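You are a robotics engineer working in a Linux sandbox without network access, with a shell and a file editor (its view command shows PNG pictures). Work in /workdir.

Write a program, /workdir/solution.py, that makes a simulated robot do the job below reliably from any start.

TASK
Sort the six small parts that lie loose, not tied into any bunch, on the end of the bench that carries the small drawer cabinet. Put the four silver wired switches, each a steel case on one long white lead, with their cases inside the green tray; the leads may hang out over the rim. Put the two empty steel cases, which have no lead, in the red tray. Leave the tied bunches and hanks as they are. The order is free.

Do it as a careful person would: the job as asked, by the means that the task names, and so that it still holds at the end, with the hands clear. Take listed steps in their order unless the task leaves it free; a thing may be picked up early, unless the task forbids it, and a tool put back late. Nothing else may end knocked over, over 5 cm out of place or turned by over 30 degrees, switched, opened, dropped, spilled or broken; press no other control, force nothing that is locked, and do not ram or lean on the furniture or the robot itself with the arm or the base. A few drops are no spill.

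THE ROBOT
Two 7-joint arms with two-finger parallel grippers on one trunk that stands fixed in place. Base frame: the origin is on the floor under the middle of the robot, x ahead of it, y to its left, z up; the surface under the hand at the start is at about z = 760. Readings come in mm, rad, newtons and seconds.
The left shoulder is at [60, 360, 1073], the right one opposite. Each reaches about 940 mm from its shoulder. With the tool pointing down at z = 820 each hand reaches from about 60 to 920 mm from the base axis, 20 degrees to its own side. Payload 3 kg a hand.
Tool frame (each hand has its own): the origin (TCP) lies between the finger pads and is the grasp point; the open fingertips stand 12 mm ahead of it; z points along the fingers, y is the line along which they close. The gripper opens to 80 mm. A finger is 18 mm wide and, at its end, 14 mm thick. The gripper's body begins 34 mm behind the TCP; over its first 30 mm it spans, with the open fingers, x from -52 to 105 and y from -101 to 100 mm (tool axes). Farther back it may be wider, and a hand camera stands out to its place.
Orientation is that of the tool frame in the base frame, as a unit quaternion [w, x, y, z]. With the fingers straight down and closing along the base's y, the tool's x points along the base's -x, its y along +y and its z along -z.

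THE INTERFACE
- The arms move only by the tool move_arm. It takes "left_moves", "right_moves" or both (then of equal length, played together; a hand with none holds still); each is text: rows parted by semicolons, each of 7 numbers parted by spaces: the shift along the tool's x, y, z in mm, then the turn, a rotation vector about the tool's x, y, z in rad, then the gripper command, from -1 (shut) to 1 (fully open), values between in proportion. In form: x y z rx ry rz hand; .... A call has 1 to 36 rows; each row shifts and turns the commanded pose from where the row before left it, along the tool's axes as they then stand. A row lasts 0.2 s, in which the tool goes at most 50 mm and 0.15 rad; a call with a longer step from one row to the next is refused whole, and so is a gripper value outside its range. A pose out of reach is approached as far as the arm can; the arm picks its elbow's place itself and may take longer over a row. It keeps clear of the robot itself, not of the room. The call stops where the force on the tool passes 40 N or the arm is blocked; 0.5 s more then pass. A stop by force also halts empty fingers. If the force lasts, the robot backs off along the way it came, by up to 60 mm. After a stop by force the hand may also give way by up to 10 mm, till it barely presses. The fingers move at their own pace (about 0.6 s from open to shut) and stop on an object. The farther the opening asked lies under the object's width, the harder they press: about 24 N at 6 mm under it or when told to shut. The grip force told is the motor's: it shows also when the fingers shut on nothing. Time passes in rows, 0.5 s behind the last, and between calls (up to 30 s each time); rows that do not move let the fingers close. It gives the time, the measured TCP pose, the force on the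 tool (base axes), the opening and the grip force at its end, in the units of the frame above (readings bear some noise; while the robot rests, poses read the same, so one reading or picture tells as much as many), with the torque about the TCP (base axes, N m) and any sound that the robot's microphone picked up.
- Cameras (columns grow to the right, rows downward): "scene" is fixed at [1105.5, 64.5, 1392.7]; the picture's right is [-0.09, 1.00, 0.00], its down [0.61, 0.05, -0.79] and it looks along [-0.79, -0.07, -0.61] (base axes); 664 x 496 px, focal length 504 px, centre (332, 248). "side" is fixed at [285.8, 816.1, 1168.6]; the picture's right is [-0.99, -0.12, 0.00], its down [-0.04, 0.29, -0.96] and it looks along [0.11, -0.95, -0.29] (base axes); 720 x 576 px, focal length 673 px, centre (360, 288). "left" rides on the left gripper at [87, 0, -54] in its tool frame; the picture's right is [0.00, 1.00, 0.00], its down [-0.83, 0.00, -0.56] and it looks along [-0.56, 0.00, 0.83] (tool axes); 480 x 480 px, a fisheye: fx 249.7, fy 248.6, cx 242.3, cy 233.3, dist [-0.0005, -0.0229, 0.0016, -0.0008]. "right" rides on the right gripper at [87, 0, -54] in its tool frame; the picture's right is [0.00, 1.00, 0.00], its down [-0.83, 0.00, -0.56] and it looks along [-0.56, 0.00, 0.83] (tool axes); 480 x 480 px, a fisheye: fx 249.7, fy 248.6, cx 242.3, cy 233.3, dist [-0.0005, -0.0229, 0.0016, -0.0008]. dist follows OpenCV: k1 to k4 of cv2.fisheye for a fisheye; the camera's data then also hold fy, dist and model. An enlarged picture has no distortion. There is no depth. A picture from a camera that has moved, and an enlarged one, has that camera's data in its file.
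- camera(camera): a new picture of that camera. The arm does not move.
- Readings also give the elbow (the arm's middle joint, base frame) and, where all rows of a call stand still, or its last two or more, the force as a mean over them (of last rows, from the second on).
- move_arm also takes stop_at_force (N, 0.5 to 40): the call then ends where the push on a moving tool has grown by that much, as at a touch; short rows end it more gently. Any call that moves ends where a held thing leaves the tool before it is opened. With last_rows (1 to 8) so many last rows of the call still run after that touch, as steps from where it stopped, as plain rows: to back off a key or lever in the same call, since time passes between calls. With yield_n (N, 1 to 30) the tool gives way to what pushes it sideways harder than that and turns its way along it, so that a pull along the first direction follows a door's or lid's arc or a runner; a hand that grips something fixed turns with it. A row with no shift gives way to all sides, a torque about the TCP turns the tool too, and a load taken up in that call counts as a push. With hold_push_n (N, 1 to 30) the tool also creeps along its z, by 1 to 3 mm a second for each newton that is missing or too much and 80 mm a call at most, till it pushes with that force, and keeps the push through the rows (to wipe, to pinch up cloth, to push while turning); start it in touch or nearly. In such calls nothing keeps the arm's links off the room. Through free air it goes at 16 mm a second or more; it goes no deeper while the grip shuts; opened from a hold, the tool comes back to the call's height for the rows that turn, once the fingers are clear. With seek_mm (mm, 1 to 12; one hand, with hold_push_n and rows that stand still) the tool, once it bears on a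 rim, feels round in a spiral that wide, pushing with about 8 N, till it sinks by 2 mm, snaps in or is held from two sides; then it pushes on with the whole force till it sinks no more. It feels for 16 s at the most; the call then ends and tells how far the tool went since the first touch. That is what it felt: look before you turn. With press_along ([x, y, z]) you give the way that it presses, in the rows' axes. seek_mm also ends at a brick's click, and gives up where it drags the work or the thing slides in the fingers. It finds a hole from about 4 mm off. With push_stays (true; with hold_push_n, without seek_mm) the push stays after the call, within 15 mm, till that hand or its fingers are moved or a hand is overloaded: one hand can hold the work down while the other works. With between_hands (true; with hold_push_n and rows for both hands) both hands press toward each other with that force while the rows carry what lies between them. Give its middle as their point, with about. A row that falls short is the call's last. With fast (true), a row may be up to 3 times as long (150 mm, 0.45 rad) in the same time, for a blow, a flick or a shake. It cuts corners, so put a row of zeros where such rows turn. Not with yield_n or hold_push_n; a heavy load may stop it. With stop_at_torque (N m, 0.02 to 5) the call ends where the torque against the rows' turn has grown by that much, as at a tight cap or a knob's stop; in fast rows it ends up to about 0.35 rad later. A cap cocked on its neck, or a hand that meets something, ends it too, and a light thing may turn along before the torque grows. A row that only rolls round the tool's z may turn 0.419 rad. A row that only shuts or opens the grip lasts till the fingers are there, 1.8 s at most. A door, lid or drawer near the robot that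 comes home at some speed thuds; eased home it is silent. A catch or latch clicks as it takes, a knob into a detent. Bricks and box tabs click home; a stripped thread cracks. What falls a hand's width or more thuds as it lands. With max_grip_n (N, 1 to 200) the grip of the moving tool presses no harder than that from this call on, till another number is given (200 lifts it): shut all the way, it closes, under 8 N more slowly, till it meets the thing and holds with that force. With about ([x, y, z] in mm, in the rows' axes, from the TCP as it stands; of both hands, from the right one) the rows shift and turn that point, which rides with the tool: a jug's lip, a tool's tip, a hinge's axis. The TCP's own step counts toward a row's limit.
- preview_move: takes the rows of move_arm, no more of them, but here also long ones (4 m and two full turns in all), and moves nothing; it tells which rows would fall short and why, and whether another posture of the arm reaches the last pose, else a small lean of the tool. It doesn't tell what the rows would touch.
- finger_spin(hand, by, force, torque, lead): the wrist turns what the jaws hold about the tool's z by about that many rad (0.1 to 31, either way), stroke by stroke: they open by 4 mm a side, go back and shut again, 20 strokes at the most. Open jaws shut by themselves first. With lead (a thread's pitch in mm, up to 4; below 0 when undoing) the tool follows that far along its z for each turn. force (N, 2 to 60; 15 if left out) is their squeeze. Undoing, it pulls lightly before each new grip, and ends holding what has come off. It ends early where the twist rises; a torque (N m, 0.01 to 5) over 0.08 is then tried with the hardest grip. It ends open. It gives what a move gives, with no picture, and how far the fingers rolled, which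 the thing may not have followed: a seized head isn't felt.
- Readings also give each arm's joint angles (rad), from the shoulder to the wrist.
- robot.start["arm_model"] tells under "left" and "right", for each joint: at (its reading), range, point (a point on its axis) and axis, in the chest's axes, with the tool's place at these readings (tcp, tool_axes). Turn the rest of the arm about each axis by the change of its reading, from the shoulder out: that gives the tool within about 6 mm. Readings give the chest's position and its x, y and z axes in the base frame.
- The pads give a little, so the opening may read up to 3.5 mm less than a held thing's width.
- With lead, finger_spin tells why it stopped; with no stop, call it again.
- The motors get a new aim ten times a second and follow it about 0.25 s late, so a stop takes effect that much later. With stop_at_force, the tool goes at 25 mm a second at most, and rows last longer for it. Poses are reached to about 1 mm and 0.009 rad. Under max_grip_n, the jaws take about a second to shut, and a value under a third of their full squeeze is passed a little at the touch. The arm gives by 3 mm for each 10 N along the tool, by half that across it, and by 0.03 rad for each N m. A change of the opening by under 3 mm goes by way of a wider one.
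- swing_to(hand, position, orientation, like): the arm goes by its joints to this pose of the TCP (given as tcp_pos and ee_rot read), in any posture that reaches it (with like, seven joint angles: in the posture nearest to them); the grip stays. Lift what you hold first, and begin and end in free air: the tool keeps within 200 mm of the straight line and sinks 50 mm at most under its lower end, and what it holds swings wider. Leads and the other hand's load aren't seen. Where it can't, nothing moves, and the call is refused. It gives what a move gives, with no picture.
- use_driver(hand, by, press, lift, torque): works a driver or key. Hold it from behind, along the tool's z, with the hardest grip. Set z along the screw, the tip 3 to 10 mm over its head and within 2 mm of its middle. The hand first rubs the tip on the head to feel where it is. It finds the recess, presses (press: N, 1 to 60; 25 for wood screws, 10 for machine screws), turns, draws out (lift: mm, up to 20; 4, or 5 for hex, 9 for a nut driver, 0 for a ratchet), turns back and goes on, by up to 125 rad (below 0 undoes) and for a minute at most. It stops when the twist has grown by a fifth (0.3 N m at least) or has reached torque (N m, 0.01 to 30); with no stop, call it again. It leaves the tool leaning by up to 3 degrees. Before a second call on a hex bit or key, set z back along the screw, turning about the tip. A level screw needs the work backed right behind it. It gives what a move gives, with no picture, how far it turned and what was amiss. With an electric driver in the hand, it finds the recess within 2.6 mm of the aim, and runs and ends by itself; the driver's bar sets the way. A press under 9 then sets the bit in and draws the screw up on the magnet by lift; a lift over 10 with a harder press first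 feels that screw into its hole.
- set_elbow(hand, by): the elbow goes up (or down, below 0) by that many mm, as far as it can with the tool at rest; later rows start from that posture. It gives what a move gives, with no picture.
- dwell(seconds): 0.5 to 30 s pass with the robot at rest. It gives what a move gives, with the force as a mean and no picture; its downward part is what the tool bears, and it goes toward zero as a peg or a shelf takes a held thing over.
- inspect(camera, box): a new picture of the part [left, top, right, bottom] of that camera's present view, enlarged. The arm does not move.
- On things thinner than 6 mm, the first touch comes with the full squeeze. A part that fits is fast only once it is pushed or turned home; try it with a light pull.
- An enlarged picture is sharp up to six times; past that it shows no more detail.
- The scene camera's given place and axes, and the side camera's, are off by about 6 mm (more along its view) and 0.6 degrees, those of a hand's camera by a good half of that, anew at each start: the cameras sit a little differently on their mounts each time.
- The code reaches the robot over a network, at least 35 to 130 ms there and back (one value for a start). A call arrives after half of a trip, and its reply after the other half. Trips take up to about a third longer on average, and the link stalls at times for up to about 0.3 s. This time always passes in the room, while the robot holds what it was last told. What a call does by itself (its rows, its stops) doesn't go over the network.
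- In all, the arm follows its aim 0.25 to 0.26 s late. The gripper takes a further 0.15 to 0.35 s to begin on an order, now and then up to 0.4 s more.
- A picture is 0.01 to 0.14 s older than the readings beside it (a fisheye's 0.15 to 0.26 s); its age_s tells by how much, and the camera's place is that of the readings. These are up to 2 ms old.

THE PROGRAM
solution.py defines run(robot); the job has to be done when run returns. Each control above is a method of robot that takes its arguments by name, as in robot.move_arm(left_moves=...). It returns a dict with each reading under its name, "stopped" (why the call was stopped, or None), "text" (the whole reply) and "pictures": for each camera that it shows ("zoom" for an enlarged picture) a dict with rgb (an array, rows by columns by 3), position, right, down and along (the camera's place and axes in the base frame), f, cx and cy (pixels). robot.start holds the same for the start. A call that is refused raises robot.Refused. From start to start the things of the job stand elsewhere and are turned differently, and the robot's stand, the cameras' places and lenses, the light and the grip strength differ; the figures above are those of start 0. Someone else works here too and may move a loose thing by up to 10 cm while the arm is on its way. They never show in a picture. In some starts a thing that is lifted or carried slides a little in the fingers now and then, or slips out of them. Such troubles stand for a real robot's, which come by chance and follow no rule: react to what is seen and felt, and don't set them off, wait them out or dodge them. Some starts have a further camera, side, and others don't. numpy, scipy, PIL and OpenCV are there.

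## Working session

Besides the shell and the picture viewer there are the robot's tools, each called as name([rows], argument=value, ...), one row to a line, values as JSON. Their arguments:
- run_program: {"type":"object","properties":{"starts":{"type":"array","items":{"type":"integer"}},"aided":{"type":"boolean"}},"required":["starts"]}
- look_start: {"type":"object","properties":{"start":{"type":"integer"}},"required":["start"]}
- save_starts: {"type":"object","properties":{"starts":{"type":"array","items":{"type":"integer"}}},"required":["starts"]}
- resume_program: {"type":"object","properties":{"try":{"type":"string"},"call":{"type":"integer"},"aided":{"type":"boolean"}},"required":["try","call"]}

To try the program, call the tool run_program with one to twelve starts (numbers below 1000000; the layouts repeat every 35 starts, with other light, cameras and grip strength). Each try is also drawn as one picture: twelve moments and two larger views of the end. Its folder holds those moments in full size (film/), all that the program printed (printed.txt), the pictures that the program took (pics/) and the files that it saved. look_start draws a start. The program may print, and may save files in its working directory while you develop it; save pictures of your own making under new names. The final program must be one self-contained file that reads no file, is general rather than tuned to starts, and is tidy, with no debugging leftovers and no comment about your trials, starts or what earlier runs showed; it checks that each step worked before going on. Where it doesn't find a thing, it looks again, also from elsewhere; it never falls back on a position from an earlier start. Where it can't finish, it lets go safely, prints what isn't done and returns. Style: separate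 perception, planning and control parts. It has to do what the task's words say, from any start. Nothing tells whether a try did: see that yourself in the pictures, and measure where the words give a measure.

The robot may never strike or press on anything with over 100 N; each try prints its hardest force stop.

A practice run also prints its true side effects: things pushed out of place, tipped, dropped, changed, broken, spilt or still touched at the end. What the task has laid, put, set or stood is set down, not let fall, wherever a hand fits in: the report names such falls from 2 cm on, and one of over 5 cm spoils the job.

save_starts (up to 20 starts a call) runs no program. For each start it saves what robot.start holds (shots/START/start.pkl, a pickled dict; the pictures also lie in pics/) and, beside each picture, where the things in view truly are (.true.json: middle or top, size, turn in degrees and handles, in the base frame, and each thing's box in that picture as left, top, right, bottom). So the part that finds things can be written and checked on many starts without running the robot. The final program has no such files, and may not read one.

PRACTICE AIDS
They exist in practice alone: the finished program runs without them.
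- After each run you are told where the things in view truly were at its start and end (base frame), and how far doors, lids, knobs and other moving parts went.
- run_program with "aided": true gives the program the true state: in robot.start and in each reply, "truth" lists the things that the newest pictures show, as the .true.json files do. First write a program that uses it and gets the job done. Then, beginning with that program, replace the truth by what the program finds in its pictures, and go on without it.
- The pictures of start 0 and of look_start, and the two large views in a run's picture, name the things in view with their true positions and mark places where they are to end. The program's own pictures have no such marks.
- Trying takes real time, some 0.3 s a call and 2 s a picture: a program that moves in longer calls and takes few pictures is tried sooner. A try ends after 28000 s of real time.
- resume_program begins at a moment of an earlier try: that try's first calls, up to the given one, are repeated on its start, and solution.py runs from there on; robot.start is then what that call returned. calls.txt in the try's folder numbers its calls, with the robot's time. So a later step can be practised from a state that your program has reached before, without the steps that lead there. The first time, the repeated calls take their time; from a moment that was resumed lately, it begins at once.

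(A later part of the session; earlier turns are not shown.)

View /workdir/view/a.png

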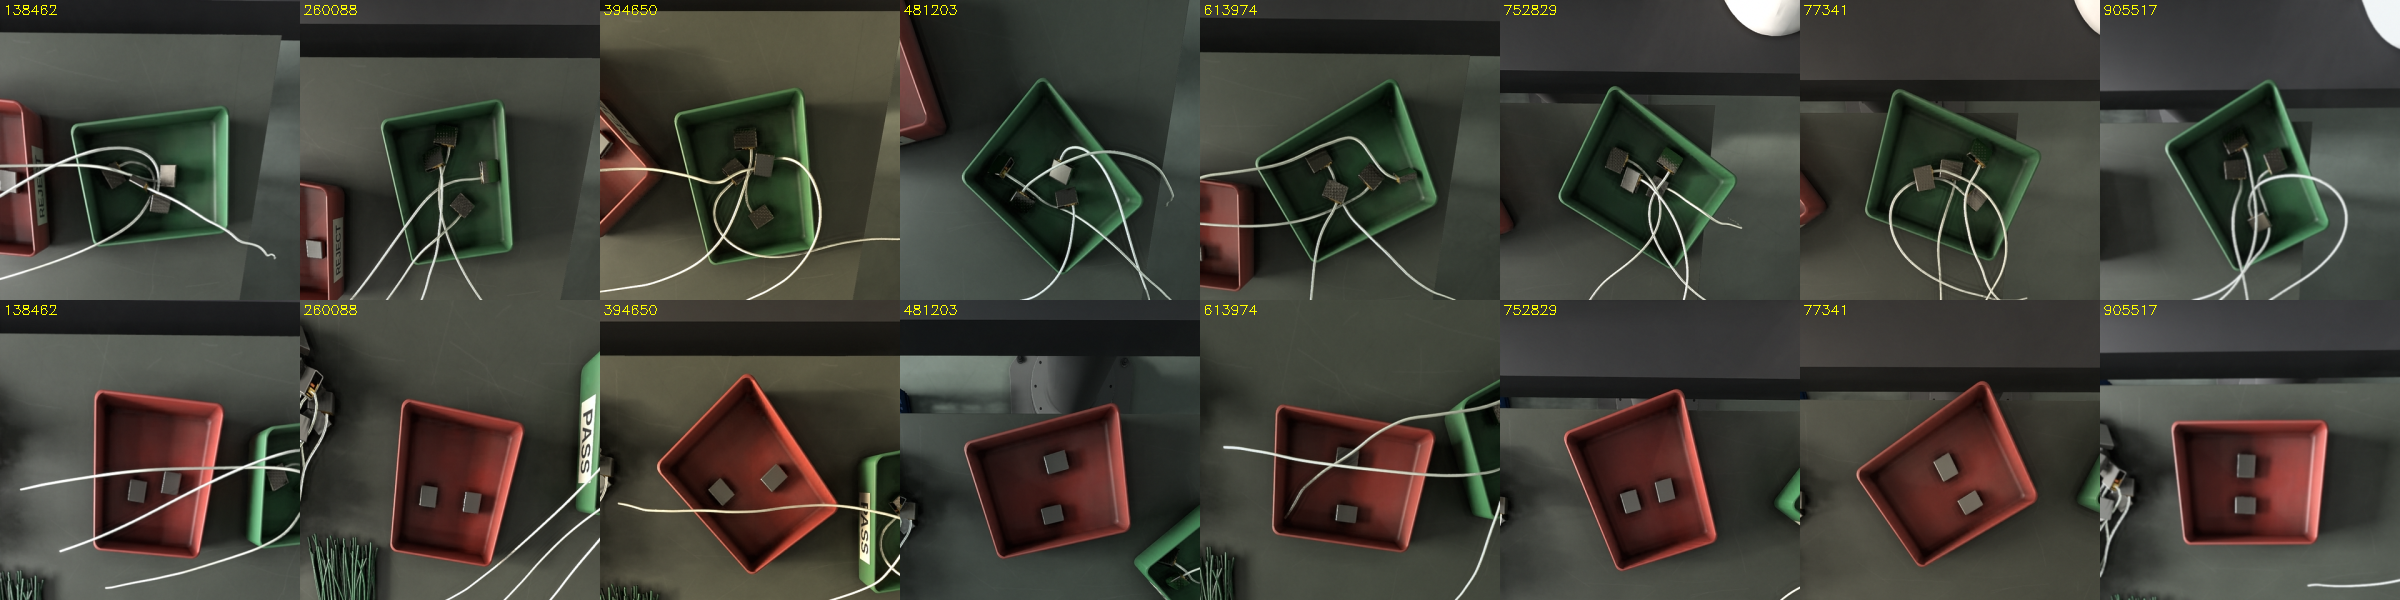

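```bash
cd /workdir && sed -n 420,860p solution.py
```

```text
        depth, width = case.size[side % 2] / 2, case.size[1 - side % 2] / 2
        offsets = np.arange(-width + 1.5, width - 1, 0.5)
        roots = case.centre + turned(grid([depth], offsets)[0], outward)
        bends = np.radians(np.arange(-45, 46, 5))
        rays = roots[:, None, None] + unit(outward + bends)[:, None] * np.arange(-9, 13)[:, None]
        white = np.minimum(view.sample(view.whiteness, rays), 0.8) / 0.8
        clarity = (white[..., 12:].mean(-1) + white[..., 12:].min(-1)) / 2 - 0.7 * white[..., :7].mean(-1)
        clarity -= 0.6 * bends ** 2 + 0.1 * (side % 2 == 0) + 0.02 * np.abs(np.abs(offsets) - width / 2)[:, None]
        i, j = np.unravel_index(clarity.argmax(), clarity.shape)
        value = clarity[i, j] + 0.3 * ramp(brass(view, roots[i]), 0, 3)
        if value > best[0]:
            best = (value, roots[i], outward + bends[j])
    return best


def centred(view, line):
    """A traced line, shifted onto the middle of the lead under it."""
    normals = unit(heading(np.gradient(line, axis=0)) + np.pi / 2)
    offsets = np.linspace(-2.5, 2.5, 21)
    white = view.sample(view.whiteness, line[:, None] + normals[:, None] * offsets[:, None]) + 0.01
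    shift = ndimage.median_filter(white @ offsets / white.sum(1), 7, mode="mirror")
    return line + normals * ndimage.gaussian_filter1d(shift, 1.0)[:, None]


def trace_lead(view, root, direction):
    """Follow a lead from its root by a beam search that lets the curvature change only slowly."""
    ridge = view.blur(ramp(view.whiteness, 0.15, 0.5), 0.6)
    changes = 0.004 * np.sinh(np.linspace(-4, 4, 11))
    headings, curls = grid(direction + np.linspace(-0.4, 0.4, 9), np.linspace(-0.3, 0.3, 21)).reshape(-1, 2).T
    paths, totals = np.tile(root, (len(curls), 1, 1)), -5 * curls ** 2
    best, best_total = np.array([root, root + LEAD_STEP * unit(direction)]), 0.0
    for run in np.arange(0, LEAD_LENGTH, LEAD_STEP):
        bends = curls[:, None] + changes
        ahead = headings[:, None] + bends
        ends = paths[:, -1, None] + LEAD_STEP * unit(ahead)
        stiffness = 200 + 800 * ramp(run, 30, 100)
        gain = view.sample(ridge, ends) - 0.4 - stiffness * (changes ** 2 + 0.01 * bends ** 2)
        scores = (totals[:, None] + gain).ravel()
        order = np.argsort(-scores)
        bends, ahead, ends = bends.ravel(), ahead.ravel(), ends.reshape(-1, 2)
        cells = np.round(np.c_[ends / 0.8, ahead / 0.05, bends / 0.015][order]) @ [1e10, 1e6, 1e3, 1]
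        keep = order[np.sort(np.unique(cells, return_index=True)[1])[:800]]
        paths = np.concatenate([paths[keep // len(changes)], ends[keep, None]], 1)
        headings, curls, totals = ahead[keep], bends[keep], scores[keep]
        if totals[0] > best_total:
            best, best_total = paths[0], totals[0]
        elif totals[0] < best_total - 12:
            break
    return centred(view, best)


def crossings(view, first, second):
    """Where two leads meet: the run along each, and the chance that the first lies below.

    The lower lead is dimmed where the flanks and the shadow of the upper one pass over it.
    """
    spacing = 0.25
    lines = [resampled(lead, spacing) for lead in (first, second)]
    gaps, partners = cKDTree(lines[1]).query(lines[0])
    dips = []
    for line in lines:
        light = ndimage.gaussian_filter1d(view.sample(view.log_rgb, line).mean(-1), 1.0)
        dips.append(ndimage.grey_closing(light, int(14 / spacing)) - light)
    found = []
    for (stretch,) in ndimage.find_objects(ndimage.label(gaps < 3.0)[0]):
        places = [np.arange(stretch.start, stretch.stop), partners[stretch]]
        a, b = (dip[place].max() + dip[place].mean() for dip, place in zip(dips, places))
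        found.append((places[0].min() * spacing, places[1].min() * spacing,
                      0.5 + 0.5 * np.tanh(3 * (a - b) / (a + b + 0.03))))
    return found


def find_bench(view):
    """Outline the bench's free end, on which the loose parts are looked for."""
    bunches = np.where(find_bunches(view), view.points[..., 1], view.origin[1]).max(1)
    bunches = np.maximum(ndimage.maximum_filter1d(bunches, int(10 / view.pitch)), np.percentile(bunches, 90) - 60)
    near, end = straight_edge(view, 0, 330, -1), straight_edge(view, 1, 100, 1)
    return Bench(near, end, np.c_[view.points[:, 0, 0], bunches])


def attach_leads(view, cases):
    """Give each case the lead that starts at it; a trace along other cases' leads is not its own."""
    taken = np.full((1, 2), 1e6)
    for (clarity, *start), case in sorted(((lead_root(view, case), case) for case in cases), key=lambda c: -c[0][0]):
        if clarity > 0.55:
            lead = trace_lead(view, *start)
            if clarity > 1.1 or np.mean(cKDTree(taken).query(lead)[0] < 2.5) < 0.7:
                case.lead, taken = lead, np.vstack([taken, lead])
    return cases


def find_loose_parts(view, bench, trays):
    """The cases that lie on the bench outside the trays and the bunches, with their leads."""
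    hidden = np.any([~view.seen] + [view.covered_by(tray.corners()) for tray in trays.values()], 0)
    surface = (view.distance_to(hidden) > 3) & (bench.margin(view.points) > 2)
    return attach_leads(view, CaseFinder(view, surface).find_all())


def grain_of(view, case):
    """Log ratio of the grain on a case's top to that around it. A switch is knurled, an empty case smooth."""
    grey = view.log_rgb.mean(-1)
    grain = np.abs(view.blur(grey, 0.25) - view.blur(grey, 0.8))
    distance, clear = case.distance(view.points), view.distance_to(view.leads) > 2.5
    face, around = clear & (distance < -3), clear & (distance > 4) & (distance < 12)
    if min(face.sum(), around.sum()) < 20:
        return 0.0
    return np.log((np.median(grain[face]) + 1e-4) / (np.median(grain[around]) + 1e-4))


def examine(view, guess):
    """The part that a close view shows where one was seen from afar; None if there is none."""
    trays = view.morph(view.tinted("red") | view.tinted("green"), cv2.MORPH_OPEN, 3)
    surface = ndimage.binary_fill_holes(trays | view.leads) if guess.floor > BENCH_Z else ~trays
    case = CaseFinder(view, surface & view.seen).fit(guess.centre, 12)
    grain = grain_of(view, case)
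    clarity, root, direction = lead_root(view, case)
    if case.score < LEAST_SCORE:
        return None
    if clarity + 0.25 * np.clip(grain - 0.4, -1, 1) + 0.1 * guess.wired > 0.75:
        case.lead = trace_lead(view, root, direction)
        beyond = np.abs(turned(root - case.centre, -case.angle)) - case.size / 2
        if beyond[0] > beyond[1]:
            case.angle, case.size = case.angle + np.pi / 2, case.size[::-1]
    return case


def whole_lead(view, guess, part):
    """The lead whose start a close look has shown, traced on in the wide view; None for an empty case."""
    if not part.wired:
        return None
    start = part.lead[:3] + guess.centre - part.centre
    if guess.wired and norm(guess.lead[0] - start[0]) < 6:
        return guess.lead
    return trace_lead(view, start[0], heading(start[-1] - start[0]))


@dataclass(eq=False)
class Scene:
    """One survey: the bench, the parts still to be moved, and by colour the trays and their contents."""
    view: TopView
    bench: Bench
    trays: dict
    parts: list
    contents: dict

    def cases(self):
        """All cases that show clearly, on the bench or in a tray."""
        in_trays = [case for contents in self.contents.values() for case in contents.cases]
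        return [case for case in {*self.parts, *in_trays} if case.score > SURE_SCORE]


class Contents:
    """What lies in a tray, from a view straight above it."""

    def __init__(self, view, tray):
        self.view, self.tray = view, tray
        inside = tray.distance(view.points) < -TRAY_WALL / 2
        finder = CaseFinder(view, inside)
        self.cases = finder.find_all()
        self.from_leads = view.distance_to(view.leads & inside)
        self.from_cases = view.distance_to(view.morph(finder.steel > 0.4, cv2.MORPH_OPEN, 4))
        for case in self.cases:
            self.from_cases = np.minimum(self.from_cases, case.distance(view.points).clip(0))


class Stock:
    """Keeps track of the cases that were set down in one tray."""

    def __init__(self):
        self.spots, self.tray, self.seen = np.zeros((0, 2)), None, 0

    def add(self, spot, tray):
        self.spots, self.tray = np.vstack([tray.carried(self.spots, self.tray), spot]), tray

    def update(self, contents, most):
        """Match the spots with a new view. Returns the cases that got into the tray some other way.

        A spot whose case doesn't show is kept, as it may be covered, unless there are over `most`.
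        """
        spots = contents.tray.carried(self.spots, self.tray or contents.tray)
        centres = np.array([case.centre for case in contents.cases]).reshape(-1, 2)
        doubts = 100 * ramp(np.array([case.score for case in contents.cases]), SURE_SCORE, LEAST_SCORE)
        old, new = linear_sum_assignment(norm(spots[:, None] - centres) + doubts)
        covered = np.delete(spots, old, 0)[:max(most - len(new), 0)]
        self.spots, self.tray, self.seen = np.vstack([centres[new], covered]), contents.tray, len(new)
        return [case for index, case in enumerate(contents.cases) if index not in new]


# ---------------------------------------------------------------- planning

FINGER_AHEAD, FINGER_HALF_WIDTH = 12.0, 10.0
FINGER_TIP, FINGER_AT_RIM = 16.0, 27.0
RELEASE_GAP = 4.0
LOOK_LEAN = 0.25
CLEAR_Z, SWING_Z, HANGING_Z = BENCH_Z + 130, BENCH_Z + 200, BENCH_Z + 360
ROBOT_FRONT_X = 185.0
# Heights of a case, and how far towards the lead's tip it is held there, to lay a lead without pushing it.
LAYING_ARC = ((300, 0.42), (230, 0.28), (150, 0.09), (80, 0.01))


def pose(point, z, yaw, lean=0.0):
    point = np.asarray(point, float)
    return np.stack(np.broadcast_arrays(point[..., 0], point[..., 1], z, yaw, lean, 0.0), -1)


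def raised(hand, z):
    return pose(hand[:2], z, *hand[3:5])


class Reach:
    """Where one arm can put its hand with the fingers down."""
    WRIST_BACK, WRIST_OFFSET, WRIST_MIDDLE, WRIST_SWING = 210.0, 88.0, -0.8, 2.65
    SPANS, LEAST_RADIUS = (230.0, 695.0), 270.0

    def __init__(self, side):
        self.sign = 1 if side == "left" else -1
        self.shoulder = np.array([60.0, 360.0 * self.sign, 1073.0])

    def bearing(self, point):
        return heading(point - self.shoulder[:2])

    def easy_yaw(self, point):
        """The yaw that leaves the last joint in the middle of its range."""
        return self.bearing(point) + self.sign * self.WRIST_MIDDLE

    def nearest_yaw(self, point, yaw):
        return np.clip(yaw, *self.easy_yaw(point) + (self.WRIST_SWING - 0.1) * np.array([-1, 1]))

    def wrist(self, hand):
        return hand[..., :2] + self.WRIST_BACK * np.sin(hand[..., 4:5]) * unit(hand[..., 3])

    def upright_posture(self, hand):
        """Rough joint angles for a pose, with the elbow above the line from shoulder to wrist."""
        bearing = float(self.bearing(self.wrist(hand)))
        return [-self.sign * bearing, 0.0, 0.0, 2.0, 0.0, 1.0, self.sign * (float(hand[3]) - bearing)]

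    def correction(self, hand):
        """The level shift that brings a pose neither too far from the shoulder nor too near."""
        outward = self.wrist(hand) - self.shoulder[:2]
        rise = hand[..., 2] + self.WRIST_BACK * np.cos(hand[..., 4]) - self.shoulder[2]
        near, far = (self.WRIST_OFFSET + np.sqrt(np.maximum(span ** 2 - rise ** 2, 0)) for span in self.SPANS)
        radius = np.clip(norm(outward), np.maximum(near, self.LEAST_RADIUS), far)
        return outward * (radius / norm(outward) - 1)[..., None]

    def shortfall(self, hand):
        """Roughly how many mm a pose is out of reach."""
        twist = np.abs(hand[..., 3] - self.easy_yaw(self.wrist(hand))) - self.WRIST_SWING
        return np.maximum(norm(self.correction(hand)), 100 * twist)

    def viewpoint(self, point, z, camera_offset, yaw):
        """The pose, turned least from `yaw`, that puts the hand's camera above a point."""
        yaws = yaw + np.arange(-24, 25) * np.pi / 12
        hands = pose(point - turned(camera_offset[:2], yaws), z - camera_offset[2], yaws, LOOK_LEAN)
        return hands[np.argmin(self.shortfall(hands) + np.abs(yaws - yaw))]


def burdens(scene):
    """For each part, the risk of dragging or flinging another one by taking it now."""
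    burden = dict.fromkeys(scene.parts, 0.0)
    for first, second in combinations([part for part in scene.parts if part.wired], 2):
        for a, b, below in crossings(scene.view, first.lead, second.lead):
            for part, own, other, chance in ((first, a, b, below), (second, b, a, 1 - below)):
                burden[part] += chance * (0.5 + 2.5 * ramp(own, 300, 60) * (0.4 + 0.6 * ramp(other, 330, 100)))
    for switch, part in permutations(scene.parts, 2):
        if switch.wired:
            line = resampled(switch.lead, 1.0)
            gaps = part.distance(line)
            across = line[gaps < -1]
            if len(across) < 4:
                burden[part] += (0.5 if part.wired else 1.5) * ramp(gaps.min(), 12, 2)
                burden[switch] += 0.7 * ramp(gaps.min(), 2, 0)
            elif scene.view.sample(scene.view.leads, across).mean() > 0.4 or not part.wired:
                burden[part] += 5
            else:
                burden[switch] += 5
    return burden


def priorities(scene):
    """Cost of taking each part next: fallen and free ones first, empty cases before switches."""
    costs = burdens(scene)
    for part in scene.parts:
        costs[part] += 2 * ramp(part.score, SURE_SCORE, LEAST_SCORE) * (not part.wired) - 3 * (part.floor > BENCH_Z)
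        if part.wired:
            costs[part] += 0.2 + 0.8 * ramp(scene.trays["green"].distance(part.lead).min(), -20, 200)
    return costs


def finger_prints(inner, outer):
    """Points that cover both fingers between two distances from the TCP, for a hand at yaw 0."""
    across = np.linspace(inner, outer, 2 + int((outer - inner) / 3))
    return grid(np.linspace(-FINGER_HALF_WIDTH, FINGER_HALF_WIDTH, 7), np.r_[-across, across]).reshape(-1, 2)


@dataclass
class Grasp:
    """The pose at which the fingers shut, and how wide they stand on the way down."""
    cost: float
    hand: np.ndarray
    opening: float


def plan_grasps(view, part, scene, reach):
    """Ways to take a case, best first, with the fingers clear of leads, other cases and tray walls."""
    from_leads = view.distance_to(view.leads & (part.distance(view.points) > 1.5))
    others = [other for other in scene.cases() if norm(other.centre - part.centre) > 12]
    covered = ramp(np.mean(view.leads[part.distance(view.points) < -2]), 0.04, 0.12)

    def candidate(skew, slide, gaps):
        """A grasp turned by `skew` and shifted by `slide`, with these gaps beside the case."""
        yaw = part.angle + skew + np.pi / 2
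        span = CASE_SIZE @ np.abs(unit(skew))
        point, half = part.centre + turned([slide, (gaps[0] - gaps[1]) / 2], yaw), (span + sum(gaps)) / 2
        swept, tips, shanks = (point + turned(finger_prints(half + a, half + b), yaw)
                               for a, b in ((-6, 0), (0, FINGER_TIP), (-6, FINGER_AT_RIM)))
        cost = 3 * abs(wrap(skew, np.pi / 2)) + (1.5 if part.wired else 0.1) * abs(np.sin(skew))
        cost += 0.015 * slide ** 2 + 0.03 * (12 - sum(gaps)) + 2.5 * covered
        cost += 2.0 * ramp(view.sample(from_leads, swept).min(), 1.5, 0)
        cost += 0.6 * ramp(view.sample(from_leads, tips).min(), 1.5, 0)
        cost += sum(4 * ramp(other.distance(tips).min(), 3, -3) for other in others)
        cost += sum(8 * ramp(tray.from_walls(shanks).min(), 6, -2) ** 2 for tray in scene.trays.values())
        return Grasp(cost, pose(point, part.floor + FINGER_AHEAD + 1, yaw), 2 * half)

    def within_reach(grasp, half_turns):
        """The grasp with the hand one way round, leaning as little as the arm allows."""
        point, z, yaw = grasp.hand[:2], grasp.hand[2], grasp.hand[3] + half_turns * np.pi
        twist = wrap(yaw - reach.easy_yaw(point))
        leans = np.linspace(-0.25, 0.5, 16)
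        hands = pose(point, z + 7 * np.abs(leans), reach.easy_yaw(point) + twist, leans)
        strain = 0.3 * reach.shortfall(hands) + 2 * np.abs(leans) + part.wired * 3 * ramp(abs(twist), 2.1, 2.4)
        return Grasp(grasp.cost + strain.min(), hands[strain.argmin()], grasp.opening)

    grasps = []
    for skew in np.radians(np.arange(-90, 90, 10)):
        offsets = product((0, -3, 3, -6, 6), product((6, 3), repeat=2))
        best = min((candidate(skew, slide, gaps) for slide, gaps in offsets), key=lambda grasp: grasp.cost)
        grasps += [within_reach(best, half_turns) for half_turns in (0, 1)]
    return sorted(grasps, key=lambda grasp: grasp.cost)


def lead_in_hand(part, hand):
    """A part's lead at full length, as a hand at yaw 0 would hold it; the lead keeps its shape."""
    onward = unit(heading(part.lead[-1] - part.lead[-10:][0]))
    whole = resampled(np.vstack([part.lead, part.lead[-1] + LEAD_LENGTH * onward]), 2 * LEAD_STEP)
    return turned(whole[:int(LEAD_LENGTH / 2 / LEAD_STEP)] - hand[:2], -hand[3])


def lead_cost(leads, tray, scene):
    """Cost of laying a lead: it shouldn't lever its case up, touch the robot or cover what is left."""
    lever = 2 * LEAD_STEP * (tray.distance(leads) > -TRAY_WALL).argmax(-1)
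    overhang = (leads[..., 1] > scene.bench.end).mean(-1)
    cost = (5 + 6 * overhang) * ramp(lever, 105, 25) ** 2 + 2 * overhang
    cost += 10 * ramp(leads[..., 10:, 0].min(-1), ROBOT_FRONT_X + 50, ROBOT_FRONT_X)
    cost += 5 * ramp(leads[..., 30:, 0].min(-1), scene.bench.near + 110, scene.bench.near)
    cost += 2 * ramp(tray.distance(leads[..., 35:, :]).min(-1), 30, 0)
    cost += 0.5 * ramp(scene.bench.from_bunches(leads).min(-1), 20, -40)
    red_open = any(not part.wired for part in scene.parts)
    cost += (2.5 if red_open else 0.8) * ramp(scene.trays["red"].distance(leads).min(-1), 30, -10)
    for part in scene.parts:
        cost += 3 * ramp(part.distance(leads).min(-1), 70, 15)
        if part.wired:
            gaps, index = cKDTree(part.lead).query(leads, distance_upper_bound=40)
            cost += (ramp(gaps, 40, 5) * (0.7 + 1.8 * ramp(index * LEAD_STEP, 300, 60))).max(-1)
    return cost


@dataclass
class Placement:
    """The pose at which a case is let go, and the poses that lead down to it."""
    cost: float
    hand: np.ndarray
    approach: list


def plan_placement(part, grasp, scene, reach, refused=()):
    """Where and how turned to set a held case down in a tray, and the way down to there."""
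    contents = scene.contents[part.colour]
    tray, view = contents.tray, contents.view
    spots = tray.centre + turned(grid(np.arange(-54, 55, 6), np.arange(-39, 40, 6)).reshape(-1, 2), tray.angle)
    yaws = reach.easy_yaw(tray.centre) + np.linspace(-2.6, 2.6, 41)
    hands = pose(spots[:, None], TRAY_FLOOR_Z + FINGER_AHEAD, yaws).reshape(-1, 6)

    def placed(points):
        return hands[:, None, :2] + turned(points, hands[:, 3:4])

    half = CASE_SIZE[0] / 2 + RELEASE_GAP
    corners = CORNERS * [FINGER_HALF_WIDTH + 2, half + FINGER_AT_RIM]
    room = -tray.distance(placed(corners)).max(-1) - TRAY_WALL
    hands, room = hands[room > 4], room[room > 4]
    prints = placed(finger_prints(0, half + FINGER_TIP))
    cost = ramp(room, 9, 3) + 0.3 * reach.shortfall(hands) - 0.008 * norm(hands[:, :2] - tray.centre)
    cost += 4 * ramp(view.sample(contents.from_cases, prints).min(-1), 7, 0)
    on_leads = ramp(view.sample(contents.from_leads, prints), 5, 0)
    cost += (on_leads * (0.6 + ramp(tray.distance(prints), -40, -10))).max(-1)
    for hand in refused:
        cost += 4 * ramp(norm(hands[:, :2] - hand[:2]), 30, 10)
    if not part.wired:
        cost += ramp(room, 16, 4)
        stages = [pose(hands[:, :2], CLEAR_Z, hands[:, 3])]
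    else:
        leads = placed(lead_in_hand(part, grasp.hand))
        cost += lead_cost(leads, tray, scene)
        outward = leads[:, -1] - hands[:, :2]
        outward *= ramp(scene.bench.end - 40 - hands[:, 1:2], 0, np.maximum(LAYING_ARC[0][1] * outward[:, 1:], 1))
        stages = [pose(hands[:, :2] + share * outward, hands[:, 2] + up, hands[:, 3]) for up, share in LAYING_ARC]
    cost += 0.3 * np.max([reach.shortfall(stage) for stage in stages], 0)
    best = cost.argmin()
    return Placement(cost[best], hands[best], [stage[best] for stage in stages])


def plan_transfer(part, grasps, scene, reach):
    """The grasp and the placement that go best together."""
    plans = [(grasp, plan_placement(part, grasp, scene, reach)) for grasp in grasps]
    return min(plans, key=lambda plan: plan[0].cost + plan[1].cost + 0.03 * abs(plan[0].hand[3] - plan[1].hand[3]))


def turning_point(start, bench, reach):
    """The place nearest to `start`, well over the bench, at which a hanging lead can be swung round."""
    points = grid(np.arange(380, 640, 10.0), np.arange(-200, 200, 10.0)).reshape(-1, 2)
    strain = reach.shortfall(pose(points, HANGING_Z, reach.easy_yaw(points))) + (100 - bench.margin(points)).clip(0)
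    return points[np.argmin(norm(points - start) + 10 * strain)]


# ---------------------------------------------------------------- control

FULL_OPENING = 80.0
ROW_SHIFT, ROW_TURN, ROWS_PER_CALL = 48.0, 0.13, 36
TOUCH_STEP, ARRIVAL_GAP = 5.0, 10.0
MAX_TWIST = 0.6
GIVE = 0.3  # mm per newton along the tool
FINGERS_DOWN = Rotation.from_euler("Y", np.pi)


class Setback(Exception):
    """A step did not work, and the bench has to be looked at afresh."""


def tool_axes(hand):
    return Rotation.from_euler("ZYX", hand[..., 3:]) * FINGERS_DOWN
```

```bash
cd /workdir && sed -n 860,1261p solution.py
```

```text
def pose_gap(first, second):
    return norm((first - second) * [1, 1, 1, 100, 100, 100])


def divided(path, step):
    """A path with poses put in between, so that no step is too long or turns too far."""
    poses = [path[0]]
    for goal in path[1:]:
        change = goal - poses[-1]
        count = int(max(norm(change[:3]) / step, norm(change[3:]) / ROW_TURN)) + 1
        poses.extend(np.linspace(poses[-1], goal, count + 1)[1:])
    return np.array(poses)


class Arm:
    """One arm with its gripper and its camera."""

    def __init__(self, robot, side):
        self.robot, self.side, self.reach = robot, side, Reach(side)
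        self.opening, self.holding = FULL_OPENING, False
        self.sight_error, self.calibrated = np.zeros(3), False
        self.read(robot.dwell(seconds=0.5))
        self.command = self.hand
        self.lens, self.lens_tcp, self.lens_axes = self.picture(), self.hand[:3], self.axes
        looking = tool_axes(pose([0, 0], 0, 0, LOOK_LEAN))
        self.camera_offset = (looking * self.axes.inv()).apply(self.lens["position"] - self.hand[:3])

    def read(self, reply):
        """Take over a reply's readings; the last joint tells how far round the yaw has gone."""
        position = np.array(reply[f"{self.side}_tcp_pos"], float)
        self.axes = Rotation.from_quat(np.roll(reply[f"{self.side}_ee_rot"], -1))
        self.width, self.push = reply[f"{self.side}_width"], reply[f"{self.side}_wrist_force"][2]
        yaw, lean, roll = (self.axes * FINGERS_DOWN).as_euler("ZYX")
        self.joints = reply[f"{self.side}_joint angles"]
        rough = self.reach.bearing(position[:2]) + self.reach.sign * self.joints[6]
        self.hand = np.r_[position, rough + wrap(yaw - rough), lean, roll]

    def play(self, rows, **options):
        """Run rows of shifts and turns; False if the robot stopped short."""
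        grip = 2 * self.opening / FULL_OPENING - 1
        for first in range(0, len(rows), ROWS_PER_CALL):
            text = ";".join(" ".join(f"{v:.4f}" for v in (*row, grip)) for row in rows[first:first + ROWS_PER_CALL])
            reply = self.robot.move_arm(**{f"{self.side}_moves": text}, **options)
            self.read(reply)
            if reply["stopped"]:
                return False
        return True

    def follow(self, waypoints, step, **options):
        """Move along straight lines, bowed where they leave the arm's reach; False if stopped."""
        path = divided([self.command, *waypoints], step)
        if step > TOUCH_STEP:
            path[1:-1, :2] += self.reach.correction(path[1:-1])
            path = divided(path, ROW_SHIFT)
        axes = tool_axes(path)
        rows = np.c_[axes[:-1].inv().apply(np.diff(path[:, :3], axis=0)), (axes[:-1].inv() * axes[1:]).as_rotvec()]
        finished = self.play(rows, **options)
        passed = np.linspace(path[:-1], path[1:], 50).reshape(-1, 6)
        self.command = path[-1] if finished else passed[pose_gap(passed, self.hand).argmin()]
        self.trust_reading(ARRIVAL_GAP)
        return finished

    def trust_reading(self, gap):
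        """Rows count from the commanded pose; take the measured one for it where the two have parted."""
        if pose_gap(self.command, self.hand) > gap:
            self.command = self.hand

    def travel(self, *waypoints, step=40.0):
        """Move through free air, and make sure that the hand arrives with what it holds."""
        finished = self.follow(waypoints, step)
        self.check_hold()
        if finished and pose_gap(waypoints[-1], self.hand) > ARRIVAL_GAP:
            self.follow(waypoints[-1:], step)
        if pose_gap(waypoints[-1], self.hand) > ARRIVAL_GAP:
            raise Setback("the hand did not get where it should")

    def lower(self, goal, force):
        """Go down slowly from above the trays' rims till the hand touches; returns the height left."""
        self.travel(raised(goal, TRAY_RIM_Z + 30), step=8.0)
        self.trust_reading(1.5)
        heights = np.r_[TRAY_RIM_Z + 20, goal[2] + np.linspace(14, 0, 8)]
        self.follow([raised(goal, z) for z in heights], TOUCH_STEP, stop_at_force=force)
        self.check_hold()
        return self.hand[2] - goal[2]

    def rise(self, z, step=30.0):
        if self.hand[2] < z - ARRIVAL_GAP:
            self.follow([raised(self.command, z)], step)

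    def set_opening(self, opening):
        """Move the fingers, after lifting their tips just clear of what they press on."""
        if self.push > 1.5:
            self.follow([raised(self.command, self.command[2] + min(GIVE * self.push + 0.4, 2.5))], TOUCH_STEP)
        self.opening, self.holding = opening, False
        self.play([np.zeros(6)] * 2)

    def shut(self):
        self.set_opening(0.0)
        self.holding = self.width > CASE_HEIGHT / 2

    def release(self):
        self.set_opening(self.width + 2 * RELEASE_GAP + 1)
        self.rise(CLEAR_Z, step=15.0)

    def set_down(self):
        """Put the held part on whatever lies below it."""
        self.follow([raised(self.command, BENCH_Z + FINGER_AHEAD)], TOUCH_STEP, stop_at_force=4.0)
        self.release()

    def check_hold(self):
        if self.holding and self.width < CASE_HEIGHT / 2:
            self.holding = False
            raise Setback("the part slipped out of the fingers")

    def swing_upright(self, goal):
        """Make a wide move by the joints, since straight moves let the elbow creep sideways."""
        posture = self.reach.upright_posture(goal)
        if max(abs(self.joints[2]), abs(posture[0] - self.joints[0])) < MAX_TWIST:
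            return
        self.rise(SWING_Z)
        goal = raised(goal, max(goal[2], SWING_Z))
        with suppress(self.robot.Refused):
            self.read(self.robot.swing_to(hand=self.side, position=goal[:3].tolist(), like=posture,
                                          orientation=np.roll(tool_axes(goal).as_quat(), 1).tolist()))
            self.command = self.hand

    def go_over(self, goal):
        """Reach a pose while keeping above the trays; empty fingers open to clear the camera's view."""
        self.rise(CLEAR_Z)
        if not self.holding:
            self.opening = FULL_OPENING
            self.swing_upright(goal)
        self.travel(goal)

    def park(self):
        """Move to the side, out of the other arm's way."""
        rest = pose([380.0, 520.0 * self.reach.sign], HANGING_Z, 0.0)
        if pose_gap(rest, self.hand) > ARRIVAL_GAP:
            self.go_over(rest)

    def hover(self, point, z, yaw=None):
        """Put the camera at height z above a point, without lowering a held part."""
        if self.holding:
            z = max(z, self.hand[2] + self.camera_offset[2])
        self.go_over(self.reach.viewpoint(point, z, self.camera_offset, self.command[3] if yaw is None else yaw))

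    def picture(self):
        return self.robot.camera(camera=self.side)["pictures"][self.side]

    def top_view(self, pictures, *patch):
        """A top view corrected for the camera's error, with what the fingers cover marked unseen."""
        error = np.r_[turned(self.sight_error[:2], self.hand[3]), self.sight_error[2]]
        view = TopView([{**picture, "position": picture["position"] - error} for picture in pictures], *patch)
        finger = np.array(list(product((-16, 16), (self.width / 2 - 4, 100), (-34, FINGER_AHEAD + 4))))
        for side in (-1, 1):
            view.seen &= ~view.covered_by(self.hand[:3] + self.axes.apply(finger * [1, side, 1]))
        return view

    def glance(self, centre, half, pitch, z):
        """A coarse top view of a patch at height z, from one wide picture."""
        return self.top_view([self.picture()], centre, half, pitch, z)

    def look(self, centre, half, pitch, z, tiles=1):
        """A sharp top view of a patch at height z, joined from tiles x tiles enlarged pictures."""
        self.read(self.robot.dwell(seconds=0.5))
        ring = at_height(centre + half * unit(np.linspace(0, 2 * np.pi, 48)), z)
        pixels = project(self.lens, self.lens_tcp + (self.lens_axes * self.axes.inv()).apply(ring - self.hand[:3]))
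        overlap = 4
        pixels = pixels.clip(overlap, len(self.lens["rgb"]) - overlap)
        columns, rows = np.linspace(pixels.min(0), pixels.max(0), tiles + 1).astype(int).T.tolist()
        pictures = []
        for i, j in sorted(product(range(tiles), repeat=2), key=lambda ij: norm(np.array(ij) - (tiles - 1) / 2)):
            box = [columns[i] - overlap, rows[j] - overlap, columns[i + 1] + overlap, rows[j + 1] + overlap]
            pictures.append(self.robot.inspect(camera=self.side, box=box)["pictures"]["zoom"])
        return self.top_view(pictures, centre, half, pitch, z)


# ---------------------------------------------------------------- the job

SURVEY_EYES = ((460.0, 10.0, 1330.0), (360.0, -90.0, 1330.0), (380.0, 110.0, 1330.0), (520.0, 60.0, 1290.0))
TRAY_EYE_Z, CLOSE_EYE_Z = TRAY_RIM_Z + 240, BENCH_Z + 210
MAX_ROUNDS, MAX_FRUITLESS, MAX_TRIES = 40, 14, 6


class Sorter:
    """Looks at the bench, moves one part, and looks again, till the trays hold what they should."""

    def __init__(self, robot):
        self.robot = robot
        self.arms = [Arm(robot, "left"), Arm(robot, "right")]
        self.bench = None
        self.stocks = {colour: Stock() for colour in WANTED}
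        self.failures = []

    def use(self, arm):
        """Clear the space over the bench for one arm."""
        for other in self.arms:
            if other is not arm:
                other.park()
        return arm

    def arm_for(self, tray, point):
        """The arm that best reaches both a tray and a point; the other one is parked."""
        points = np.vstack([tray.centre + 25 * unit(np.arange(8) * np.pi / 4), point])
        return self.use(min(self.arms, key=lambda arm: arm.reach.shortfall(
            pose(points, TRAY_FLOOR_Z + FINGER_AHEAD, arm.reach.easy_yaw(points))).max()))

    def tries_at(self, part):
        return sum(weight for point, weight in self.failures if norm(point - part.centre) < 12)

    def view_bench(self, arm, eye):
        """A wide view of the bench, and both trays in it."""
        arm.hover(np.array(eye[:2]), eye[2], yaw=0.0)
        view = arm.look(WORK_CENTRE, WORK_HALF, 0.5, BENCH_Z + CASE_HEIGHT, tiles=3 if arm.calibrated else 2)
        trays = {colour: find_tray(view, colour) for colour in WANTED}
        if None in trays.values():
            raise Setback("a tray was not found")
        return view, trays

    def view_tray(self, arm, colour, centre, yaw=None):
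        """A view from straight above a tray, and the tray in it."""
        arm.hover(centre, TRAY_EYE_Z, yaw)
        view = arm.look(centre, 125.0, 0.4, TRAY_FLOOR_Z + CASE_HEIGHT)
        tray = find_tray(view, colour)
        if tray is None:
            raise Setback(f"the {colour} tray is not where it was")
        return view, tray

    def view_part(self, arm, guess):
        """A close view of a part, and the part as it shows there (None if it does not)."""
        arm.hover(guess.centre, CLOSE_EYE_Z)
        view = arm.look(guess.centre, 55.0, 0.25, guess.floor + CASE_HEIGHT)
        return view, examine(view, guess)

    def calibrate(self, arm, centre):
        """Find the camera's errors on the red tray: sideways from a half turn, in height from its size."""
        trays, turns = [], []
        for yaw in arm.reach.bearing(centre) + np.array([np.pi / 2, -np.pi / 2]):
            view, tray = self.view_tray(arm, "red", centre, yaw)
            trays.append(tray)
            turns.append(turned(np.eye(2), arm.hand[3]).T)
        sideways = np.linalg.lstsq(turns[0] - turns[1], trays[0].centre - trays[1].centre, rcond=None)[0]
        height = (view.eye[2] - TRAY_RIM_Z) * (1 - 1 / tray.scale)
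        if norm(sideways) > 15:
            raise Setback("the red tray moved while it was measured")
        arm.sight_error, arm.calibrated = arm.sight_error + np.r_[sideways, height], True

    def look_into(self, arm, scene, colour):
        """Renew the scene's record of a tray and of its contents."""
        contents = Contents(*self.view_tray(arm, colour, scene.trays[colour].centre))
        scene.trays[colour], scene.contents[colour] = contents.tray, contents
        return contents

    def survey(self, eye):
        """Map the bench and both trays. The scene's parts are those that are to be moved now."""
        arm = self.use(self.arms[0])
        if not arm.calibrated:
            self.calibrate(arm, self.view_bench(arm, eye)[1]["red"].centre)
        view, trays = self.view_bench(arm, eye)
        self.bench = self.bench or find_bench(view)
        loose = [part for part in find_loose_parts(view, self.bench, trays) if self.tries_at(part) < MAX_TRIES]
        scene, fallen = Scene(view, self.bench, trays, loose, {}), []
        sure = [part.colour for part in loose if part.score > SURE_SCORE]
        for colour, stock in self.stocks.items():
            fallen += stock.update(self.look_into(arm, scene, colour), WANTED[colour] - sure.count(colour))
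        if len(sure) + sum(len(stock.spots) for stock in self.stocks.values()) < sum(WANTED.values()):
            scene.parts += [part for part in fallen if self.tries_at(part) < MAX_TRIES]
        return scene

    def choose(self, scene):
        """The part that is safest to take, seen from close by, with its arm and its grasps.

        A close look may show that another part should go first. The chosen one leaves the scene.
        """
        costs, hardships = priorities(scene), {}

        def cost(part):
            return costs[part] + hardships.get(part, 0) + self.tries_at(part)

        while True:
            guess = min(scene.parts, key=cost)
            arm = self.arm_for(scene.trays[guess.colour], guess.centre)
            if not arm.calibrated:
                self.calibrate(arm, scene.trays["red"].centre)
            view, part = self.view_part(arm, guess)
            if part is None:
                self.failures.append((guess.centre, 2 if guess.score > SURE_SCORE else MAX_TRIES))
                raise Setback("no part lies where one was seen")
            grasps, mistaken = plan_grasps(view, part, scene, arm.reach), part.wired != guess.wired
            guess.lead = part.lead = whole_lead(scene.view, guess, part)
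            if guess not in hardships:
                costs, hardships[guess] = priorities(scene), max(grasps[0].cost - 0.5, 0)
                if mistaken or min(scene.parts, key=cost) is not guess:
                    continue
            scene.parts = [other for other in scene.parts if other is not guess and other.score > SURE_SCORE]
            return arm, part, grasps[self.tries_at(guess) // 2 * 2:][:2]

    def sort_next(self, scene):
        """Move one part into its tray, or back to where it lay if it cannot be set down there."""
        arm, part, grasps = self.choose(scene)
        grasp, placement = plan_transfer(part, grasps, scene, arm.reach)
        self.failures.append((part.centre, 1))
        self.pick(arm, part, grasp)
        try:
            self.carry(arm, part, placement.hand)
            self.place(arm, part, grasp, placement, scene)
        finally:
            if arm.holding:
                self.carry(arm, part, grasp.hand)
                arm.set_down()
        self.failures.pop()
        self.stocks[part.colour].add(arm.hand[:2], scene.trays[part.colour])

    def pick(self, arm, part, grasp):
        """Take hold of a case, and check by the fingers' opening that nothing else is between them.

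        The camera is calibrated anew after a miss.
        """
        arm.opening = grasp.opening
        arm.travel(raised(grasp.hand, CLEAR_Z), step=30.0)
        propped_up = part.wired and part.floor > BENCH_Z
        if arm.lower(grasp.hand, 5.0) < (10.0 if propped_up else 4.5):
            arm.shut()
        if not (arm.holding and any(-3.5 < arm.width - size < 0.8 for size in (*CASE_SIZE, CASE_HEIGHT))):
            arm.set_opening(grasp.opening)
            arm.calibrated = False
            raise Setback("the fingers did not get a clean hold of the case")

    def carry(self, arm, part, goal):
        """Lift the held part till any lead hangs free, and bring it above a pose."""
        start = arm.command
        if part.wired:
            point = turning_point(start[:2], self.bench, arm.reach)
            before, after = (pose(point, HANGING_Z, arm.reach.nearest_yaw(point, end[3])) for end in (start, goal))
            arm.travel(raised(start, max(start[2], CLEAR_Z)), before, step=20.0)
            arm.travel(after, raised(goal, HANGING_Z), step=30.0)
        else:
            arm.travel(raised(start, max(start[2], CLEAR_Z - 40)), raised(goal, CLEAR_Z), step=30.0)

    def place(self, arm, part, grasp, placement, scene):
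        """Set the held case down on the tray's floor, after a check that the tray is still there."""
        refused = []
        for _ in range(MAX_TRIES):
            expected = scene.trays[part.colour]
            view = arm.glance(expected.centre, 220.0, 0.8, TRAY_FLOOR_Z + CASE_HEIGHT)
            tray = find_tray(view, part.colour)
            if refused or tray is None or tray.moved_from(expected) > 8:
                scene.trays[part.colour] = tray or expected
                self.look_into(arm, scene, part.colour)
                placement = plan_placement(part, grasp, scene, arm.reach, refused)
                arm.travel(raised(placement.hand, arm.hand[2]), step=30.0)
            arm.travel(*placement.approach, step=20.0)
            if arm.lower(placement.hand, 3.0) < 13:
                arm.release()
                return
            refused.append(placement.hand)
            arm.travel(raised(placement.hand, HANGING_Z if part.wired else CLEAR_Z), step=20.0)
        raise Setback("no free spot was found in the tray")

    def all_seen(self):
        return all(stock.seen == len(stock.spots) == WANTED[colour] for colour, stock in self.stocks.items())

    def sort_all(self):
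        """Sort till every part shows in its tray, or no viewpoint shows anything more to do."""
        fruitless = 0
        for _ in range(MAX_ROUNDS):
            fruitless += 1
            try:
                scene = self.survey(SURVEY_EYES[(fruitless - 1) % len(SURVEY_EYES)])
                if scene.parts:
                    self.sort_next(scene)
                    fruitless = 0
                elif self.all_seen() or fruitless >= len(SURVEY_EYES):
                    return
            except (Setback, self.robot.Refused) as trouble:
                print(f"Looking again: {trouble}.")
                if fruitless >= MAX_FRUITLESS or any(arm.holding for arm in self.arms):
                    return

    def withdraw(self):
        """Set down whatever is still held, and take both hands clear."""
        for arm in self.arms:
            if arm.holding:
                arm.set_down()
            arm.rise(HANGING_Z)

    def report(self):
        for (colour, stock), name in zip(self.stocks.items(), ("wired switches", "empty cases")):
            state = "Done" if len(stock.spots) == WANTED[colour] else "Not done"
            print(f"{state}: {len(stock.spots)} of {WANTED[colour]} {name} were set down in the {colour} tray; "
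                  f"the last look made out {stock.seen} of them.")


def run(robot):
    sorter = Sorter(robot)
    try:
        sorter.sort_all()
    except Exception as error:
        print(f"Stopping early: {error!r}.")
    sorter.withdraw()
    sorter.report()
```

```bash
cd /workdir && ls runs/025_start23; head -c 1200 runs/025_start23/calls.txt; echo; grep -n -i -E "stop|force|block" runs/025_start23/calls.txt | cut -c1-220 | head -40; echo; cat runs/025_start23/printed.txt; echo ---; cat runs/02[5-8]_*/printed.txt | sort | uniq -c; cmp solution.py dev/final_v2.py && echo same
```

```text
calls.txt
film
film.png
pics
printed.txt
solution.py
1 1.1 s dwell
2 1.2 s camera
3 2.4 s dwell
4 2.5 s camera
5 4.9 s swing_to
6 5.7 s move_arm
7 8.3 s move_arm
8 9.4 s dwell
9 9.6 s inspect
10 9.7 s inspect
11 9.8 s inspect
12 10.0 s inspect
13 13.5 s move_arm
14 14.6 s dwell
15 14.7 s inspect
16 18.8 s swing_to
17 19.6 s move_arm
18 20.8 s dwell
19 20.9 s inspect
20 25.6 s move_arm
21 26.8 s dwell
22 26.9 s inspect
23 27.0 s inspect
24 27.2 s inspect
25 27.3 s inspect
26 27.4 s inspect
27 27.6 s inspect
28 27.7 s inspect
29 27.9 s inspect
30 28.0 s inspect
31 37.2 s move_arm
32 38.4 s dwell
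33 38.5 s inspect
34 41.1 s move_arm
35 42.2 s dwell
36 42.4 s inspect
37 44.5 s move_arm
38 45.6 s dwell
39 45.7 s inspect
40 47.9 s move_arm
41 50.1 s move_arm
42 54.1 s move_arm
43 55.5 s move_arm
44 57.8 s move_arm
45 57.9 s camera
46 58.8 s move_arm
47 61.0 s move_arm
48 65.1 s move_arm
49 66.5 s move_arm
50 68.8 s move_arm
51 70.5 s move_arm
52 73.1 s swing_to
53 74.0 s move_arm
54 75.1 s dwell
55 75.2 s inspect
56 75.4 s inspect
57 75.5 s inspect
58 75.7 s inspect
59 75.8 s inspect
60 75.9 s inspect
61 76.1 s inspect
62 76.2 s inspect
63 76.4 s inspect
64 85.2 s move_arm
65 86.3 s dwell
66 86.4 s inspect
67 89.1 s move_arm
68 90.2 s dwel

Done: 4 of 4 wired switches were set down in the green tray; the last look made out 4 of them.
Done: 2 of 2 empty cases were set down in the red tray; the last look made out 2 of them.
---
     23 Done: 2 of 2 empty cases were set down in the red tray; the last look made out 2 of them.
      1 Done: 4 of 4 wired switches were set down in the green tray; the last look made out 2 of them.
      4 Done: 4 of 4 wired switches were set down in the green tray; the last look made out 3 of them.
     18 Done: 4 of 4 wired switches were set down in the green tray; the last look made out 4 of them.
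      7 Looking again: no part lies where one was seen.
same
```

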